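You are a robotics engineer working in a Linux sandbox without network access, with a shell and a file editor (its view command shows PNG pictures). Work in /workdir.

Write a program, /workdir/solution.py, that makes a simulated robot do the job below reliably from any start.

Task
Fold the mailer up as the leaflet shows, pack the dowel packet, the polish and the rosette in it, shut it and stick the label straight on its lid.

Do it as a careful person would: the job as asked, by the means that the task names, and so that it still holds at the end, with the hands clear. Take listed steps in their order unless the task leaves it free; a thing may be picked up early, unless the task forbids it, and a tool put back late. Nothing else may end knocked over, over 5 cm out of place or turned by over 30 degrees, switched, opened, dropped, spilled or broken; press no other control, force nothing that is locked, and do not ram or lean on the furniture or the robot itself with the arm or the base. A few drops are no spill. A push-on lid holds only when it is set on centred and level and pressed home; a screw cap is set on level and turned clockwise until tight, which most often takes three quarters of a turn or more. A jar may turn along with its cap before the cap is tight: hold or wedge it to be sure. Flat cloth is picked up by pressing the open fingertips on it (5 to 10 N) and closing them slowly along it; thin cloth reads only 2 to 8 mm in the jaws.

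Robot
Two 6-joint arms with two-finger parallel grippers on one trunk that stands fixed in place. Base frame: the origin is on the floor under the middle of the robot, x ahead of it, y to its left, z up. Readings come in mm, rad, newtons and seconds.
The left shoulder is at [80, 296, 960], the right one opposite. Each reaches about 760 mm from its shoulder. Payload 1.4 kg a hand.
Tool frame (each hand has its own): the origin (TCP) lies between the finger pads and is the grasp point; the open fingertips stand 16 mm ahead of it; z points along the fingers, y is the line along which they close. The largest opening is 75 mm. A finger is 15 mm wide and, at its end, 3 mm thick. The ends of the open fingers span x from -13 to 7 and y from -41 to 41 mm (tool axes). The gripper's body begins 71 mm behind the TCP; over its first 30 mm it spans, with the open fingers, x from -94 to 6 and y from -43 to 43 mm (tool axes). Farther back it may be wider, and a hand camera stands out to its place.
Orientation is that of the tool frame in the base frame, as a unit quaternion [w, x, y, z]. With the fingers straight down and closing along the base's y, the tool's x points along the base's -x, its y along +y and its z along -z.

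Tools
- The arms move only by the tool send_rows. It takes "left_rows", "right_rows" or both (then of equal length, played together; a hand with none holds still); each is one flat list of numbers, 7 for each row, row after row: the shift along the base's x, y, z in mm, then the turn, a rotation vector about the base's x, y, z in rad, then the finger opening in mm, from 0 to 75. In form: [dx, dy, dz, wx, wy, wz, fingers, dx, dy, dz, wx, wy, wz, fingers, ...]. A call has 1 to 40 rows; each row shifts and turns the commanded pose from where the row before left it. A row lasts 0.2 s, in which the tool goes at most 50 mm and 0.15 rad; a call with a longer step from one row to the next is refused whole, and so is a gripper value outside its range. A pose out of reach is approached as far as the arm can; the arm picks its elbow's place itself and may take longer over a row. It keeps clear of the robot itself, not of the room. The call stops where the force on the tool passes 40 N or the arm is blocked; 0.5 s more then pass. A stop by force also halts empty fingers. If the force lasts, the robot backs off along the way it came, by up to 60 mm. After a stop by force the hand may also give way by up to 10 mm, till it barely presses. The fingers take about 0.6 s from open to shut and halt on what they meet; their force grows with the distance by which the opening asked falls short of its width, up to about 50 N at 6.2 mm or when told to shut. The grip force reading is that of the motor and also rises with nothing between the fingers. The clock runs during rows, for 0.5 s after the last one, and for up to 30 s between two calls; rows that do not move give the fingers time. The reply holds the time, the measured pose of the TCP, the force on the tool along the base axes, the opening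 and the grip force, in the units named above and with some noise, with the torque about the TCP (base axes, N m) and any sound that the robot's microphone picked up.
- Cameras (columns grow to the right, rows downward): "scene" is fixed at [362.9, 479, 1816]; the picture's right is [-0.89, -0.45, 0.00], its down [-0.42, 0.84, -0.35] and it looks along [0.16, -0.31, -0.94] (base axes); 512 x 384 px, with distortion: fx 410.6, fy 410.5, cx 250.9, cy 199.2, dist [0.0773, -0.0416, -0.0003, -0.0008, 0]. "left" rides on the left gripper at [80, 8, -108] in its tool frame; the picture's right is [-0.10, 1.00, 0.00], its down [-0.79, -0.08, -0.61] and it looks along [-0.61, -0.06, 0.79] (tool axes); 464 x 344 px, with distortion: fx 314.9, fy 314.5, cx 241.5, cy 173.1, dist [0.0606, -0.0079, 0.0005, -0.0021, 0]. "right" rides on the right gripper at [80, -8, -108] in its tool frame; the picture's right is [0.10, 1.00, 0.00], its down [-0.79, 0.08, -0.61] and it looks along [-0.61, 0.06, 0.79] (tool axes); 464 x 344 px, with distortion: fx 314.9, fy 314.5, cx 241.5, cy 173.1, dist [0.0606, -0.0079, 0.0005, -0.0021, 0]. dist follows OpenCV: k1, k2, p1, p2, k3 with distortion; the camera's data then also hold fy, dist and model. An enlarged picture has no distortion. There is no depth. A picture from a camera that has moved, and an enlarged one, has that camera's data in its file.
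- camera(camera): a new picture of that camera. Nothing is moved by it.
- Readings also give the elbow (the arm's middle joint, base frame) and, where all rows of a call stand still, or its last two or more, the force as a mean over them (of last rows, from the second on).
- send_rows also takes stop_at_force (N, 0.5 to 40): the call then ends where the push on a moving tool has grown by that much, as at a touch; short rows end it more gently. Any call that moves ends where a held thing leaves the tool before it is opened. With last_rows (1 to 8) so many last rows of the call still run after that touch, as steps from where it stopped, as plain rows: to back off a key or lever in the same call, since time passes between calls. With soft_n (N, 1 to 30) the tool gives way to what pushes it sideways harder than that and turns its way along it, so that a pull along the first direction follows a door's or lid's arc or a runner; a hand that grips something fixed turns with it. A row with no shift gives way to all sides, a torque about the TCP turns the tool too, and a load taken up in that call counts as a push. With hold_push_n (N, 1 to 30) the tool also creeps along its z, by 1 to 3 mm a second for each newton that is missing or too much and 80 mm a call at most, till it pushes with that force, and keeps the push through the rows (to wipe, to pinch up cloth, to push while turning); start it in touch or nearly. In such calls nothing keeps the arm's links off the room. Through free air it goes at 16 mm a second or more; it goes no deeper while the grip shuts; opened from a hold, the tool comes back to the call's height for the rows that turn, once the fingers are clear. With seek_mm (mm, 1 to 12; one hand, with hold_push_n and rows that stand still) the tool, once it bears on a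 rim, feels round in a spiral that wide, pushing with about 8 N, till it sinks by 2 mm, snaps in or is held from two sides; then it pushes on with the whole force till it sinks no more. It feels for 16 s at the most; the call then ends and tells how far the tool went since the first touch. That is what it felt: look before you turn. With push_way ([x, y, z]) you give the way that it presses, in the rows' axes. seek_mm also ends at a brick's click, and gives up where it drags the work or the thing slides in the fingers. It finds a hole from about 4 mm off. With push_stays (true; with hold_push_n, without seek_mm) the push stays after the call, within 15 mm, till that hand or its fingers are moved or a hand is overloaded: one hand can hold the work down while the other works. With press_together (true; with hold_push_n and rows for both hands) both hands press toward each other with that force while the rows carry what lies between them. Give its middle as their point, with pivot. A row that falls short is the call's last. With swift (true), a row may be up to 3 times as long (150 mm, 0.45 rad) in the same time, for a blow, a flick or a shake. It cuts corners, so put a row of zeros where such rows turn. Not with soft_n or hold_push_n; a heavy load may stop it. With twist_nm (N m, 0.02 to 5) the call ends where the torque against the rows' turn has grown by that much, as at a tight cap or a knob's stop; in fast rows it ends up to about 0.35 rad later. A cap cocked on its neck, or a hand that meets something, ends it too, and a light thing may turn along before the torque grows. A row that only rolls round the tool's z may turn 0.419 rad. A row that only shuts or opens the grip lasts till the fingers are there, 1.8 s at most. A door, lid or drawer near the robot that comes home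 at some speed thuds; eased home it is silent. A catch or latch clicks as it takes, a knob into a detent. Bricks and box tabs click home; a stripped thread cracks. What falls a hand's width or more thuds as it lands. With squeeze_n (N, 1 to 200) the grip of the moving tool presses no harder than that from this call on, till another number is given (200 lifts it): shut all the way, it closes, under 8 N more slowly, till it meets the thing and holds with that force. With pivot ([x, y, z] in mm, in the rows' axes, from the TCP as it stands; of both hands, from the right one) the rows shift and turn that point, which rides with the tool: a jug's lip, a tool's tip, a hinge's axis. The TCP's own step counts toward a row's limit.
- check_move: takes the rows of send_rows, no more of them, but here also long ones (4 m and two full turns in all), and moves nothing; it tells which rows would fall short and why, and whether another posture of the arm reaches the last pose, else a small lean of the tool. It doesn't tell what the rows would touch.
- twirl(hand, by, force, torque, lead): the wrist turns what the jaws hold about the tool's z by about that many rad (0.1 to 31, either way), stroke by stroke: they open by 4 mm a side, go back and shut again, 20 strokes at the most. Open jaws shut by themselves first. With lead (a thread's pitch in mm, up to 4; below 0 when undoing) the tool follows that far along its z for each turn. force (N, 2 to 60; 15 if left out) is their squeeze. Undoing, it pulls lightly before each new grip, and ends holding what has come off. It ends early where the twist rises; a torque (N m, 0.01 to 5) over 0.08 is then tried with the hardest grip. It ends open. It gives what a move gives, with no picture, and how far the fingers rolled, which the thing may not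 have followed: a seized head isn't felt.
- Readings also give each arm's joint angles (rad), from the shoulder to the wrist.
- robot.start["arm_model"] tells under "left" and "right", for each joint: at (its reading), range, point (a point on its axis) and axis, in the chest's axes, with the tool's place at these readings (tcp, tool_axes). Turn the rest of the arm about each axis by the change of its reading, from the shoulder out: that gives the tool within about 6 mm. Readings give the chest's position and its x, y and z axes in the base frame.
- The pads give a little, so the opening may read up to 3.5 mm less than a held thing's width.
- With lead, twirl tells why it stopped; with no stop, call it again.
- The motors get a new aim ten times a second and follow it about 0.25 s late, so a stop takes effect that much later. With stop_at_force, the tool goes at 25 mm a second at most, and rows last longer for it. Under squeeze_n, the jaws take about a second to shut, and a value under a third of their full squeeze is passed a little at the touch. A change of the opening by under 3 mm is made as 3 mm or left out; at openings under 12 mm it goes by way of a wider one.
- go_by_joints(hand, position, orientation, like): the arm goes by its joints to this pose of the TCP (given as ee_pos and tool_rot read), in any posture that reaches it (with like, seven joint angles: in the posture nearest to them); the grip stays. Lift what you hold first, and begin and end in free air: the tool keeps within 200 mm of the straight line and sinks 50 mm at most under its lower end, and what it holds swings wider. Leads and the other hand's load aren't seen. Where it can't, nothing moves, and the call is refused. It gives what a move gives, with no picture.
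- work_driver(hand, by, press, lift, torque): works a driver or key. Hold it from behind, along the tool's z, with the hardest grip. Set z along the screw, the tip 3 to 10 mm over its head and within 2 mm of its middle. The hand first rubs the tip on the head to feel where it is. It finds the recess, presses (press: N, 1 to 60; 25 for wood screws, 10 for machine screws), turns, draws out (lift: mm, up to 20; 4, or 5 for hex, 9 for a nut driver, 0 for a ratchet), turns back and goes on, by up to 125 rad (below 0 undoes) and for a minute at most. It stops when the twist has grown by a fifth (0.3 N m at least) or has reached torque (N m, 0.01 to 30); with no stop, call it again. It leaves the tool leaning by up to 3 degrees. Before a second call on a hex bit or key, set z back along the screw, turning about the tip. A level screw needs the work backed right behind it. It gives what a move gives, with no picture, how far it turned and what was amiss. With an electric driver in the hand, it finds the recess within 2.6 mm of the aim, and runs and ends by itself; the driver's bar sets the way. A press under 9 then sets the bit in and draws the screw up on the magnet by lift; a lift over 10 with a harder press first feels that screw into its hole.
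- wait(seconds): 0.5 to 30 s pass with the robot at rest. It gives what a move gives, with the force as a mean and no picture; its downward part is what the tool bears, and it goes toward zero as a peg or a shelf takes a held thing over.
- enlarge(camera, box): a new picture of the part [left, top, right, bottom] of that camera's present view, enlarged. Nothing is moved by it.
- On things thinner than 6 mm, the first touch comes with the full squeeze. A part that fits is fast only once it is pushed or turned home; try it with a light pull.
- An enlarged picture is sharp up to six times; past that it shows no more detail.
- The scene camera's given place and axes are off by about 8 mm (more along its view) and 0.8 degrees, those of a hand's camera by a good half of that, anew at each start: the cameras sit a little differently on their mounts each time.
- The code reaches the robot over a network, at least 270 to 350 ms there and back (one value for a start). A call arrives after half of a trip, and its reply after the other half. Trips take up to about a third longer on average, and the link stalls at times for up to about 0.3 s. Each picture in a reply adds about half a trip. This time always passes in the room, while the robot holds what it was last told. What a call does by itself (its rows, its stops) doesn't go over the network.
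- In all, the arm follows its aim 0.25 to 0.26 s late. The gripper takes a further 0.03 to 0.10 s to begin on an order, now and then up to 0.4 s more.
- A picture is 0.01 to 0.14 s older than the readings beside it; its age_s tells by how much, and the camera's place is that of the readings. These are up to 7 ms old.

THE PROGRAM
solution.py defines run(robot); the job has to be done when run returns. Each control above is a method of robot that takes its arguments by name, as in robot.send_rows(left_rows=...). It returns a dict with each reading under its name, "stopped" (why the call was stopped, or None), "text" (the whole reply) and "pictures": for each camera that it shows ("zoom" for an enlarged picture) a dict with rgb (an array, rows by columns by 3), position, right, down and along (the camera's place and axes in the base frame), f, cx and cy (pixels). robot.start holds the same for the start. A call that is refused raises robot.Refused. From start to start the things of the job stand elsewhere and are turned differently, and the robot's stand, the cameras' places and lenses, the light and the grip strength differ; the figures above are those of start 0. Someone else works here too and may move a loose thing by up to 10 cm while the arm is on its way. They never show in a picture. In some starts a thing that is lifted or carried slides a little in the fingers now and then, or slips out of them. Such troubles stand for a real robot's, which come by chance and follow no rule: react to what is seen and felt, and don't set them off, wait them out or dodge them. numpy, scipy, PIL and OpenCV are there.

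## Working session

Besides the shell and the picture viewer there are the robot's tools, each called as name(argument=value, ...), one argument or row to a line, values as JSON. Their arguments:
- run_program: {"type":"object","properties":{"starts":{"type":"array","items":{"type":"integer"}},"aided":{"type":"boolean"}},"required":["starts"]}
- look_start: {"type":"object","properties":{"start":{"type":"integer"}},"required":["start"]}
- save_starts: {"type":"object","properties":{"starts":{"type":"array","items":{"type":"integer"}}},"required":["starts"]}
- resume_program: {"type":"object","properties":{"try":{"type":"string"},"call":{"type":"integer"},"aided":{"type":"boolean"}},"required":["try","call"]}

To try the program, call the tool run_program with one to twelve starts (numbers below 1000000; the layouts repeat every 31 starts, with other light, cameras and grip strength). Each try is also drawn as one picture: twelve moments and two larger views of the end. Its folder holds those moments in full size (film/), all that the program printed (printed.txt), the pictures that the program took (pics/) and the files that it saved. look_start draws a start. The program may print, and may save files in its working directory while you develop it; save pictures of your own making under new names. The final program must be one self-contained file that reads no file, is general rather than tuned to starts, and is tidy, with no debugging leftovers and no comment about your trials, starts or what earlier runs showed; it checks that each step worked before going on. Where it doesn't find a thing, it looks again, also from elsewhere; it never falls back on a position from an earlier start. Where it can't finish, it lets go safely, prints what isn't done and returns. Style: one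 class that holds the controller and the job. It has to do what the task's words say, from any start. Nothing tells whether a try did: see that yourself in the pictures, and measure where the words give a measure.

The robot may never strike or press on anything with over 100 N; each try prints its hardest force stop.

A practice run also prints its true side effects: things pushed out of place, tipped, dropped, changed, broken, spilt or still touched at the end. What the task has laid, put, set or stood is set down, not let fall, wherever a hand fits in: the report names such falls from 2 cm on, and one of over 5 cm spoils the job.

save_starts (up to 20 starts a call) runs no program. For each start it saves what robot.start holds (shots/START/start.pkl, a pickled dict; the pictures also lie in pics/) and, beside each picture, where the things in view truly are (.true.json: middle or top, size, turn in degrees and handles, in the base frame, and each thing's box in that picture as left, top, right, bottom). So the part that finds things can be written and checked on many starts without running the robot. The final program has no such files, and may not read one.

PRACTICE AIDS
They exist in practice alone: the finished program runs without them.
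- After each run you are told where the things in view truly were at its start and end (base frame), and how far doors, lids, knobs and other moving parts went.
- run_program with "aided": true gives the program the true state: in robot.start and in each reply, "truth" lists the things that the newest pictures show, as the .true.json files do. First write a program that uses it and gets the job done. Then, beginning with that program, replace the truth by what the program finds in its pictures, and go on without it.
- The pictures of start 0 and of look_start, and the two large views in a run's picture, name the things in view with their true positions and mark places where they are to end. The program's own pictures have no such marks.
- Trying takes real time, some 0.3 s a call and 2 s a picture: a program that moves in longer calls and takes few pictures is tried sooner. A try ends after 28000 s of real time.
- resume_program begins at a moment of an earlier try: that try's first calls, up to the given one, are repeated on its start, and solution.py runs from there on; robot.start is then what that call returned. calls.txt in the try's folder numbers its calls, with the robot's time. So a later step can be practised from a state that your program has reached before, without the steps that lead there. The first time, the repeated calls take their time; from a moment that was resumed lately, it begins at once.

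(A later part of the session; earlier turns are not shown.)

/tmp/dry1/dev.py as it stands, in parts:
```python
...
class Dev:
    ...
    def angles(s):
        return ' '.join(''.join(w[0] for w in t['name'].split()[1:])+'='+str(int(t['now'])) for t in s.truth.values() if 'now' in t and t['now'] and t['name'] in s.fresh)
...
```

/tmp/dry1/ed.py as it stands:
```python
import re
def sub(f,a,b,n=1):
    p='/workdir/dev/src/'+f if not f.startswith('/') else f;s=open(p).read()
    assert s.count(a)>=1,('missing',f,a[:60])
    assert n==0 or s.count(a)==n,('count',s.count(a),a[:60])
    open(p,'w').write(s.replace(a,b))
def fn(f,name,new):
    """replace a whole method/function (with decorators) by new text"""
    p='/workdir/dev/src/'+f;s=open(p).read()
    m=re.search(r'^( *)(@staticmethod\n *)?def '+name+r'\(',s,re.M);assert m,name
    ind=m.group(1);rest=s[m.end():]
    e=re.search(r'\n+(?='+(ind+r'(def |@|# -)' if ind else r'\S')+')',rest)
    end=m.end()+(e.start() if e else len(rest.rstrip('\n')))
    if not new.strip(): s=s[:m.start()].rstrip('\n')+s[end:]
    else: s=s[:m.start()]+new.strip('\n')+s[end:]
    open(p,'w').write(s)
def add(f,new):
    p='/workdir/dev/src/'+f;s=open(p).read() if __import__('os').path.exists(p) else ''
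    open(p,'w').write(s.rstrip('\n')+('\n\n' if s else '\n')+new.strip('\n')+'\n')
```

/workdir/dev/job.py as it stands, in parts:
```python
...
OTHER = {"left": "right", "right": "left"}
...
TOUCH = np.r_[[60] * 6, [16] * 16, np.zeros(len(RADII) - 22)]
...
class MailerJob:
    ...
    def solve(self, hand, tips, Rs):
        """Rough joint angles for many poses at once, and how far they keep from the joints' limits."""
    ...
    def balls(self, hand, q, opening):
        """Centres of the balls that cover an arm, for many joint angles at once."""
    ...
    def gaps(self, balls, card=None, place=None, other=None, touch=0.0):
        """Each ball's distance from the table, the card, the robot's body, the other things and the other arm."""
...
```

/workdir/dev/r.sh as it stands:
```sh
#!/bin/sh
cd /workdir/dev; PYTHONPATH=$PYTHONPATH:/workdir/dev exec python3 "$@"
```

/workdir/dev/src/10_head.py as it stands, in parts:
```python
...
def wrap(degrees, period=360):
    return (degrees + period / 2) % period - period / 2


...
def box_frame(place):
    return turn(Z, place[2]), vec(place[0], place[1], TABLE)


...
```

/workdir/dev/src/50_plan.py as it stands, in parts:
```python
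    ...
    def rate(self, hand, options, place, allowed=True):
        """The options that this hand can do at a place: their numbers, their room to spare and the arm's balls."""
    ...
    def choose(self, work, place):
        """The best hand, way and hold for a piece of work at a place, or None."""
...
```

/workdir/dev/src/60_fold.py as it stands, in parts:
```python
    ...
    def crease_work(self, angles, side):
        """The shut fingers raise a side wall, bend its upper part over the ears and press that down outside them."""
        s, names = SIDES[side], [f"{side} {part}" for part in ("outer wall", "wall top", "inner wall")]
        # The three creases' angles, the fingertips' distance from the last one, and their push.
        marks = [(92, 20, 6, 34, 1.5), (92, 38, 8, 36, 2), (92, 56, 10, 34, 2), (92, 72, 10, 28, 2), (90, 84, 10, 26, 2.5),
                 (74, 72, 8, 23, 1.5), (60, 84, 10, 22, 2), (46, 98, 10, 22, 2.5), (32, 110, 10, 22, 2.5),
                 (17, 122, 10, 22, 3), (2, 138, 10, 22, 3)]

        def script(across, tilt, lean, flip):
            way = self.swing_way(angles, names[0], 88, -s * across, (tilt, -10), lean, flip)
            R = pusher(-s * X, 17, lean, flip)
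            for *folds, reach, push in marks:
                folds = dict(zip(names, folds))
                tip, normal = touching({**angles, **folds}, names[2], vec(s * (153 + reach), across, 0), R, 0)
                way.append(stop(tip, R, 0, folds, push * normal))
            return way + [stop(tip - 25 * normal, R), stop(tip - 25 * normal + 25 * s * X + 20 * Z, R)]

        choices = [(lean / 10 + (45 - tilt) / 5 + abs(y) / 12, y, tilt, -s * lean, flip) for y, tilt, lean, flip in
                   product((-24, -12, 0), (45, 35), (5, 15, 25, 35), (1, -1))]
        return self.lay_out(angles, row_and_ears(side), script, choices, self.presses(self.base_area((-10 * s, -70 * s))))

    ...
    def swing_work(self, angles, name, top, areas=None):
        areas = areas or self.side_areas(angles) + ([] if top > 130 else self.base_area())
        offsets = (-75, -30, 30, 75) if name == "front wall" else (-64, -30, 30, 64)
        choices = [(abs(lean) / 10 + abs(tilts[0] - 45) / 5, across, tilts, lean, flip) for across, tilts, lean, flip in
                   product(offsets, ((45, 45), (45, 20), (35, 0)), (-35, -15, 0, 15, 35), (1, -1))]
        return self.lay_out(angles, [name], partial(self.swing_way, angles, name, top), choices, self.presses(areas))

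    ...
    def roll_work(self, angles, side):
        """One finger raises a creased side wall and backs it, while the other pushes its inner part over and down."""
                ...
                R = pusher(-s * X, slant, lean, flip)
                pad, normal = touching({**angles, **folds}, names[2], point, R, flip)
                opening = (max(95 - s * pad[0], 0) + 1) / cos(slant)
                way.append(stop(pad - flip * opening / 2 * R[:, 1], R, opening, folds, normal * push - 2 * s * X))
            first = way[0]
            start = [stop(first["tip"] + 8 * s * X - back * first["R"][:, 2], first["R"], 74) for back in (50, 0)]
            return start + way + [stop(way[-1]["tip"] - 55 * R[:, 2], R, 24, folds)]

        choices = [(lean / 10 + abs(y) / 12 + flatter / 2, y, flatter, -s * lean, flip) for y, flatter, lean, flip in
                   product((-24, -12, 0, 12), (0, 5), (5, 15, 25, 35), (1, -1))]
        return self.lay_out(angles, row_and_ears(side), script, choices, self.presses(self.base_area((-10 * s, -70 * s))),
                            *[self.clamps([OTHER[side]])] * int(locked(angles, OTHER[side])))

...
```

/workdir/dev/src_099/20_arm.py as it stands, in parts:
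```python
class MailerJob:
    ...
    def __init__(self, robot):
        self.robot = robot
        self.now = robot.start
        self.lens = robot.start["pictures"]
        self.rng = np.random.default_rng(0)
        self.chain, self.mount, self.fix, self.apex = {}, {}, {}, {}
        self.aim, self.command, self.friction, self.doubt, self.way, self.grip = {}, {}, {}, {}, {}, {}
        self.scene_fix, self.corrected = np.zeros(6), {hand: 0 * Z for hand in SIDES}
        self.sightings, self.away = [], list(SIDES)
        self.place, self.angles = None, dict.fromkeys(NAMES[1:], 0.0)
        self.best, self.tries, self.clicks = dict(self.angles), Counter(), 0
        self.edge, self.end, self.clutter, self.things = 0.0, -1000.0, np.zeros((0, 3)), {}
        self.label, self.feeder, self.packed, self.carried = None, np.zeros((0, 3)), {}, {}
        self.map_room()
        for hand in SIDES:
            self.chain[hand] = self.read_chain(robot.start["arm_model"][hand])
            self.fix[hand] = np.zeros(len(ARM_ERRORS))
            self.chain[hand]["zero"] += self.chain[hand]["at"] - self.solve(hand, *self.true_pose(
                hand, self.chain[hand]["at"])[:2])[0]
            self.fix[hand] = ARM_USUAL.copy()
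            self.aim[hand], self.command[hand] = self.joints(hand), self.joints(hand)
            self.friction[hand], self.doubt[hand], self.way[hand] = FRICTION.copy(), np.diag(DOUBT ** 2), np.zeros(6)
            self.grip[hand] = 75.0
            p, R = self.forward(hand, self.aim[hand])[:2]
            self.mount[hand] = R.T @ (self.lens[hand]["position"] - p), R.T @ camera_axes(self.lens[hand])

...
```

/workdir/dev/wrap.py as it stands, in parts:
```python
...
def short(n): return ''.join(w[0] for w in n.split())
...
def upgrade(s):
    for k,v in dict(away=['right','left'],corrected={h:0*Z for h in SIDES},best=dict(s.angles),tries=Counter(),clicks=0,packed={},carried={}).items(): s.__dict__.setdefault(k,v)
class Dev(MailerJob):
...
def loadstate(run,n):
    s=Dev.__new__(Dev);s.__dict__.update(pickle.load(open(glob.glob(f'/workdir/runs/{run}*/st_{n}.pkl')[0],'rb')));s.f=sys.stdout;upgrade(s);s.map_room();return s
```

```bash
cd /workdir/dev; cat > /tmp/p1.py <<'E'
from ed import *
sub('20_arm.py','''        self.label, self.feeder,''','''        self.latched, self.clamped = set(), None
        self.label, self.feeder,''')
sub('/workdir/dev/wrap.py','clicks=0,','clicks=0,latched=set(),clamped=None,')
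E
python3 /tmp/p1.py; sh build.sh; cat > /tmp/x.py <<'E'
from wrap import *
for r,n in(('37',149),('41',280),('57',230),('60',167),('62',156),('63',158),('36',138),('51',170),('53',115),('54',142),('59',159),('64',110),('41',335),('62',190)):
    s=loadstate('099_start'+r,n);w=s.swing_work(s.angles,'back wall',158);p=s.choose(w,s.place)
    print(r,s.place.round(),round(s.angles['lid']),p and (p['hand'],p['settings'],round(p['score'],1),p['hold'][0]['tip'].round()))
print([(list(map(round,x['folds'].values())),x['tip'].round().tolist()[1:]) for x in w['ways'][0]])
s=loadstate('099_start36',642);w=s.roll_work(s.angles,'left');p=s.choose(w,s.place);print(np.sort(w['gap'])[::-8].round(1),p and (p['settings'],p['score']))
for r,n in(('36',578),('51',662),('53',600),('54',597),('59',807)):
    s=loadstate('099_start'+r,n);w=s.roll_work(s.angles,'right');p=s.choose(w,s.place);print(r,np.sort(w['gap'])[::-8].round(1),p and (p['settings'],round(p['score'],1),p['hold'][0]['tip'].round(),p['press']))
E
./r.sh /tmp/x.py;  cat /tmp/v1.txt /tmp/v2.txt | tail -n +2
```

```text
37 [522. 154.  11.] 17 ('left', (0.0, -64, (45, 45), 0, -1), np.float64(8.6), array([-127.,   -7.,    4.]))
41 [437. 303.  32.] 14 ('left', (2.0, 30, (35, 0), 0, -1), np.float64(-8.6), array([-127.,   -7.,    4.]))
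57 [520. 127.  -5.] 17 ('left', (3.5, 30, (45, 45), 35, -1), np.float64(2.5), array([-174.,   -3.,    6.]))
60 [439. 202.  14.] 16 ('left', (0.0, -30, (45, 45), 0, -1), np.float64(-0.7), array([-130.,  -29.,    7.]))
62 [491. 216.  20.] 15 ('left', (0.0, -64, (45, 45), 0, -1), np.float64(8.6), array([-127.,   -7.,    4.]))
63 [462. 215.  12.] 15 ('left', (1.5, 30, (45, 20), 15, -1), np.float64(-3.3), array([-184.,   10.,    5.]))
36 [484. 162.  30.] 15 ('left', (0.0, 30, (45, 45), 0, -1), np.float64(7.8), array([-176.,  -15.,    4.]))
51 [ 477.  125. -188.] 15 ('right', (0.0, 30, (45, 45), 0, 1), np.float64(8.3), array([179., -16.,   4.]))
53 [500. 170. 158.] 15 ('right', (0.0, 64, (45, 45), 0, 1), np.float64(9.9), array([176.,  -7.,   7.]))
54 [492. 183.  -5.] 17 ('left', (3.5, 30, (45, 45), 35, -1), np.float64(-1.8), array([-177.,  -11.,    6.]))
59 [467. 246.  20.] 7 ('left', (0.0, -30, (45, 45), 0, -1), np.float64(5.4), array([-127.,   -7.,    4.]))
64 [434. 174.  32.] 14 ('left', (1.5, 30, (45, 45), -15, -1), np.float64(-3.6), array([-167.,  -25.,    7.]))
41 [355. 278.  73.] 82 ('left', (5.5, 64, (35, 0), -35, -1), np.float64(-6.8), array([-179.,    1.,    5.]))
62 [492. 214.  19.] 18 ('left', (0.0, -64, (45, 45), 0, -1), np.float64(8.6), array([-127.,   -7.,    4.]))
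[([], [260.0, 106.0]), ([], [252.0, 61.0]), ([0, 18, 10], [226.0, 61.0]), ([1, 25, 17], [205.0, 101.0]), ([1, 34, 27], [159.0, 124.0]), ([34, 38], [126.0, 117.0]), ([33, 49], [101.0, 112.0]), ([32, 62], [79.0, 109.0]), ([30, 74], [59.0, 101.0]), ([28, 87], [44.0, 89.0]), ([27, 101], [30.0, 78.0]), ([27, 115], [12.0, 71.0]), ([27, 129], [-4.0, 59.0]), ([27, 143], [-16.0, 43.0]), ([27, 158], [-25.0, 24.0])]
[7.  7.  5.6 2.6 1.  0.9 0.7 0.6] ((5.5, -24, 0, 35, -1), np.float64(-36.102763574017146))
36 [7.  7.  7.  7.  5.8 1.  0.8 0.7] ((4.5, -12, 0, -35, 1), np.float64(0.9), array([-90., -30.,  42.]), np.float64(0.0))
51 [7.  7.  7.  6.  1.3 1.  0.8 0.5] ((4.5, -12, 0, -35, 1), np.float64(-5.7), array([-90., -30.,  42.]), np.float64(0.0))
53 [7.  7.  7.  2.5 1.2 0.9 0.8 0.5] None
54 [7.  7.  7.  3.2 1.4 1.  0.7 0.4] ((4.5, -12, 0, -35, 1), np.float64(-3.6), array([-90., -30.,  42.]), np.float64(0.0))
59 [7.  7.  6.1 2.9 1.  0.8 0.7 0.5] None
099_start54 655~/1 lw=78(true ? was 0) rw=0(true ? was 63); 657~/1 lw=78(true ? was 0) rw=0(true ? was 61); 659~/1 lw=78(true ? was 0) rw=0(true ? was 61); 661~/1 lw=78(true ? was 0) rw=0(true ? was 60); 663~/1 lw=78(true ? was 0) rw=0(true ? was 61)
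099_start41 180~/2 lwt=29(true ? was 86) liw=1(true ? was 96); 207~/2 lwt=72(true ? was 86) liw=3(true ? was 96); 258r/1 lfe=0(true ? was 55); 280r/1 lfe=0(true ? was 54); 317rtbw/2 fw=39(true 22 was 38) bw=47(true 24 was 20) l=20(true 83 was 85) t=47(true 1 was 0)
099_start53 684r/1 rfe=91(true ? was 53); 696r/1 rfe=91(true ? was 53); 740rtrow/2 l=18(true 2 was 12); 760ctrow/1 bw=78(true ? was 91) l=16(true ? was 0)
099_start51 662rtlow/2 lwt=86(true 70 was 86) liw=92(true 107 was 92); 711rtrow/2 liw=43(true 59 was 43); 741r/2 lfe=68(true 87 was 70) lwt=78(true 59 was 78) liw=44(true 59 was 41); 755r/1 lfe=52(true ? was 70) liw=56(true ? was 41)
```

```bash
cd /workdir/dev; cat > /tmp/x.py <<'E'
from wrap import *
for r,n,side in(('36',642,'left'),('53',600,'right'),('59',807,'right')):
    s=loadstate('099_start'+r,n);w=s.roll_work(s.angles,side);print(r,s.place.round(),{short(k):round(v) for k,v in s.angles.items() if abs(v)>1})
    hand=side;M,o=box_frame(s.place)
    q,slack=s.solve(hand,o+w['tip']@M.T,M@w['R']);balls=s.balls(hand,q,w['opening'])
    G=np.array([s.gaps(balls[:,i],c,s.place,touch=TOUCH).min(1) for i,c in enumerate(w['cards'])]).T
    for i,c in enumerate(w['settings']):
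        if c[2]==0 and abs(c[3])>10 and (w['gap'][i]>2 or r=='36' and c[1]==-12): print(c[1:],'fg',w['gap'][i].round(1),'hand',G[i].min().round(),G[i].argmin(),'slack',slack[i].min().round(2),slack[i].argmin())
    j,free,_=s.rate(OTHER[hand],w['holds'],s.place);print('holds',len(w['holds']['tip']),len(j),(w['holds']['pressed'][j]==0).sum())
E
./r.sh /tmp/x.py | cut -c1-200
```

```text
36 [439. 100. 260.] {'fw': 89, 'bw': 90, 'l': 18, 'lfe': 88, 'rfe': 89, 'lbe': 89, 'rbe': 89, 'low': 52, 'row': 89, 'lwt': 78, 'rwt': 86, 'liw': 42, 'riw': 92}
(-24, 0, 15, -1) fg 7.0 hand -18.0 13 slack 0.65 6
(-24, 0, 25, -1) fg 5.6 hand -7.0 7 slack 0.66 5
(-12, 0, 15, 1) fg 0.9 hand -4.0 14 slack -1.13 6
(-12, 0, 15, -1) fg 6.1 hand -15.0 14 slack 0.66 6
(-12, 0, 25, 1) fg 0.6 hand -15.0 14 slack -1.04 0
(-12, 0, 25, -1) fg 7.0 hand -15.0 8 slack 0.66 5
(-12, 0, 35, 1) fg 0.9 hand 4.0 14 slack -0.89 15
(-12, 0, 35, -1) fg 7.0 hand 2.0 7 slack 0.68 0
(0, 0, 25, -1) fg 6.5 hand -14.0 12 slack 0.67 5
(0, 0, 35, -1) fg 7.0 hand -9.0 7 slack 0.69 0
(12, 0, 15, 1) fg 7.0 hand -13.0 14 slack -1.12 5
(12, 0, 35, -1) fg 4.8 hand -17.0 10 slack 0.69 0
holds 33 28 26
53 [408. 147. 253.] {'fw': 90, 'bw': 88, 'l': 17, 'lfe': 89, 'rfe': 91, 'lbe': 89, 'rbe': 93, 'low': 89, 'row': 16, 'lwt': 86, 'rwt': 72, 'liw': 92, 'riw': 4}
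(-24, 0, -15, 1) fg 7.0 hand -17.0 11 slack 0.54 0
(-24, 0, -25, 1) fg 4.7 hand -26.0 0 slack 0.46 0
(-12, 0, -15, 1) fg 7.0 hand -22.0 13 slack 0.56 0
(-12, 0, -25, 1) fg 7.0 hand -16.0 0 slack 0.48 0
(-12, 0, -35, 1) fg 7.0 hand -26.0 0 slack 0.45 0
(0, 0, -25, 1) fg 7.0 hand -17.0 13 slack 0.5 0
(0, 0, -35, 1) fg 7.0 hand -18.0 0 slack 0.47 0
(12, 0, -15, -1) fg 7.0 hand 1.0 14 slack 0.28 12
(12, 0, -35, 1) fg 7.0 hand -15.0 9 slack 0.48 0
holds 33 29 28
59 [ 437.  136. -116.] {'fw': 89, 'bw': 89, 'l': 19, 'lfe': 89, 'rfe': 84, 'lbe': 89, 'rbe': 87, 'low': 89, 'row': 15, 'lwt': 86, 'rwt': 73, 'liw': 92, 'riw': 7}
(-24, 0, -15, 1) fg 7.0 hand -18.0 14 slack 0.32 16
(-24, 0, -25, 1) fg 5.2 hand -18.0 0 slack 0.39 16
(-12, 0, -15, 1) fg 7.0 hand -22.0 13 slack 0.31 16
(-12, 0, -25, 1) fg 7.0 hand -15.0 8 slack 0.4 16
(-12, 0, -35, 1) fg 7.0 hand -16.0 0 slack 0.44 16
(0, 0, -25, 1) fg 7.0 hand -15.0 13 slack 0.4 16
(0, 0, -35, 1) fg 7.0 hand -11.0 8 slack 0.46 16
(12, 0, -15, -1) fg 7.0 hand -1.0 14 slack 0.33 15
(12, 0, -35, 1) fg 6.0 hand -16.0 15 slack 0.48 16
holds 33 27 26
```

```bash
cd /workdir/dev; cat > /tmp/p1.py <<'E'
from ed import *
sub('60_fold.py','''        choices = [(lean / 10 + abs(y) / 12 + flatter / 2, y, flatter, -s * lean, flip) for y, flatter, lean, flip in
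                   product((-24, -12, 0, 12), (0, 5), (5, 15, 25, 35), (1, -1))]''','''        choices = [(lean / 14 + abs(y) / 12 + flatter / 2, y, flatter, -s * lean, flip) for y, flatter, lean, flip in
                   product((-24, -12, -4, 4, 12, 20), (0, 5), (5, 15, 25, 35, 43, 51), (1, -1))]''')
sub('60_fold.py','''        choices = [(lean / 10 + (45 - tilt) / 5 + abs(y) / 12, y, tilt, -s * lean, flip) for y, tilt, lean, flip in
                   product((-24, -12, 0), (45, 35), (5, 15, 25, 35), (1, -1))]''','''        choices = [(lean / 10 + (45 - tilt) / 5 + abs(y) / 12, y, tilt, -s * lean, flip) for y, tilt, lean, flip in
                   product((-24, -12, 0), (45, 35), (5, 15, 25, 35, 45), (1, -1))]''')
E
python3 /tmp/p1.py; sh build.sh; cat > /tmp/x.py <<'E'
from wrap import *
for r,n,side in(('36',642,'left'),('51',711,'left'),('36',578,'right'),('51',662,'right'),('53',600,'right'),('54',597,'right'),('59',807,'right'),('36',526,'left'),('51',613,'left'),('53',566,'left'),('54',560,'left'),('59',769,'left')):
    s=loadstate('099_start'+r,n);t=time.time();w=s.roll_work(s.angles,side);t=time.time()-t;p=s.choose(w,s.place);print(r,s.place.round(),round(t,1),p and (p['settings'][1:],round(p['score'],1),p['hold'][0]['tip'].round(),p['press']))
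E
./r.sh /tmp/x.py | cut -c1-200; tail -n +4 /tmp/v1.txt; tail -n +3 /tmp/v2.txt
```

```text
36 [439. 100. 260.] 6.3 ((-4, 0, 43, -1), np.float64(0.7), array([ 90., -18.,  42.]), np.float64(0.0))
51 [ 403.   63. -450.] 6.1 ((12, 0, 51, -1), np.float64(-3.8), array([ 90., -12.,  42.]), np.float64(0.0))
36 [423. 115. 264.] 6.6 ((-4, 0, -35, 1), np.float64(2.7), array([-90., -30.,  42.]), np.float64(0.0))
51 [ 401.   68. -450.] 6.1 ((4, 0, -43, 1), np.float64(-2.9), array([-90., -30.,  42.]), np.float64(0.0))
53 [408. 147. 253.] 7.3 None
54 [401. 231. -83.] 7.4 ((-4, 0, -43, 1), np.float64(1.9), array([-90., -30.,  42.]), np.float64(0.0))
59 [ 437.  136. -116.] 6.0 None
36 [428. 115. 263.] 6.8 ((-24, 0, 25, -1), np.float64(6.6), array([ 29., -10.,   6.]), np.float64(15.0))
51 [ 405.   69. -451.] 6.5 ((-12, 0, 35, -1), np.float64(1.4), array([54., -2.,  7.]), np.float64(15.0))
53 [412. 147. 249.] 4.6 ((12, 0, 43, -1), np.float64(2.0), array([54., -2.,  7.]), np.float64(15.0))
54 [406. 228. -87.] 3.7 ((-4, 0, 35, -1), np.float64(5.0), array([ 29., -10.,   6.]), np.float64(13.487193104052244))
59 [ 438.  136. -119.] 4.0 ((-24, 0, 25, -1), np.float64(1.6), array([54., -2.,  7.]), np.float64(15.0))
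099_start36 615rtrow/2 lwt=78(true 58 was 78) liw=41(true 59 was 41); 729r/2 lfe=68(true ? was 100) liw=38(true 60 was 40); 769rtlow/2 lfe=67(true 89 was 89) low=51(true 89 was 89) lwt=27(true 80 was 82) liw=1(true 98 was 70); 782~/1 lfe=67(true ? was 83) low=51(true ? was 88) lwt=27(true ? was 82) liw=1(true ? was 70)
099_start59 514ltlow/2 low=14(true 0 was 14) lwt=0(true 24 was 0)
099_start57 
099_start60 
```

```bash
cd /workdir/dev; ls; wc -l src/*.py; cat ../solution.py; cat dry.py
```

```text
__pycache__
base.py
bgdry.sh
build.sh
cal1.py
cal2.py
cal3.py
cal4.py
dead
dev.py
dry.py
drystates
ed.py
exp.py
exp2.py
exp3.py
f.sh
g.sh
job.py
k.sh
l.sh
lag.py
latch.py
layouts.pkl
lib.py
mon.sh
mont.py
off.py
planar
r.sh
rect.py
s.py
src
src_095
src_098
src_099
tip.py
vis.py
vis2.py
wrap.py
   476 src/10_head.py
   391 src/20_arm.py
   254 src/30_vision.py
   154 src/40_find.py
   161 src/45_inspect.py
   280 src/50_plan.py
   343 src/60_fold.py
   358 src/70_do.py
   306 src/80_job.py
  2723 total
import os
os.environ['OMP_NUM_THREADS']=os.environ['OPENBLAS_NUM_THREADS']='1'
import sys
sys.path.insert(0,'/workdir/dev')
from wrap import *
def run(robot):
    b=Dev(robot);b.quorum=lambda t:6 if t<700 else 8 if t<1500 else 10
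    b.go_on(0,cap=4300,most=5)
"""kinematic dry run"""
from off import *
class Dry(MailerJob):
    def __init__(s,b,quiet=True):
        s.__dict__.update(b.__dict__);s.__dict__.pop('note',0);s.quiet=quiet;s.rows=0;s.legs=0;s.w={h:0. for h in SIDES};s.lines=[]
    def note(s,*a):
        if not s.quiet: print('   ',*map(fmt,a),flush=True)
    say=note
    def mark(s,a=''):s.marked=a
    def st(s,*a):pass
    def watch(s):pass
    def closeup(s,*a):pass
    def peek(s,*a):pass
    def joints(s,h): return s.aim[h] if h in s.aim else super().joints(h)
    def links(s,h): return s.joints(h)
    def width(s,h): return 13.4 if 16<s.grip[h]<19 else max(s.grip[h],2.)
    def play(s,h,p,**k):
        s.grip[h]=p[-1][1];s.command[h]=p[-1][0];s.rows+=len(p)+5
        return True
    def learn_friction(s,*a):pass
    def look(s,*a):return dict(at=1e3*Z)
    def zoom(s,*a):pass
    def refine(s,*a):pass
    def spy(s,h):pass
    def find_slot(s,h,tip):
        s.move(h,s.at(tip));return True
    def locate(s,*a):return True
    def look_round(s):pass
    def check_unmoved(s):pass
    def search(s,h,find,near):
        return MailerJob.search(s,h,lambda p:1,near) and s.label
    def find_things(s,p):return {k:{"match":1,**v} for k,v in s.things.items()}
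    def find_label(s,*a):return None
    def held_label(s,*a):return ()
    def label_on_lid(s):s.check();return LABEL_SPOT,0
    def where(s,e): return [f.name for f in traceback.extract_tb(e.__traceback__)][1:]
    def wedged(s,h,p,f):return p,f["tuck"]
    def holding(s,*a):return s.grip['right']<1
    truth={}
    def check(s,*a):
        s.park(*SIDES);s.angles={**s.angles,**(a[0] if a else {})}
    def slide(s,*a): s.legs+=1;super().slide(*a)
    def carry_out(s,plan,action):
        s.lines.append(f"{plan['hand'][0]} {plan['score']:.0f}");super().carry_out(plan,action)
def dump(b,tag):
    if getattr(b,'tag',None) is not None:
        os.makedirs('/workdir/dev/drystates',exist_ok=True);pickle.dump({k:v for k,v in b.__dict__.items() if k not in('robot','f','room','note')},open(f'/workdir/dev/drystates/{b.tag}_{tag}.pkl','wb'))
def drystate(name,quiet=False):
    s=Dry.__new__(Dry);s.__dict__.update(pickle.load(open(f'/workdir/dev/drystates/{name}.pkl','rb')));s.map_room();s.quiet=quiet;s.tag=None;return s
def whole(b,first=1,last=99):
    t=time.time()
    try:
        for name,step in list(b.steps().items())[first:last]:
            more=True
            while more:
                legs=b.legs;n=len(b.lines);b.marked=''
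                more=step()
                if len(b.lines)>n: print(f'  {short(b.marked)}:{b.lines[-1]}',end='',flush=True)
                elif b.tries['slide']: print(f' @{b.legs-legs}{b.place.round().astype(int).tolist()}',end='',flush=True)
                if b.tries['slide']>3: raise Failure('slides')
            print(f' <{short(name)}>',end='',flush=True);dump(b,short(name))
    except Failure as e:
        print(' FAIL',e,traceback.format_exc() if not b.quiet else b.where(e),end='');dump(b,'fail')
    print(f'  | {b.rows*.2:.0f}s cpu {time.time()-t:.0f}')
if __name__=='__main__':
    for a in sys.argv[1:]:
        print(a,end=' ')
        if ':' in a: r,n=a.split(':');whole(Dry(loadstate(r,int(n)),quiet=False))
        else: b=Dry(world(int(a)));b.tag=a;whole(b)
```

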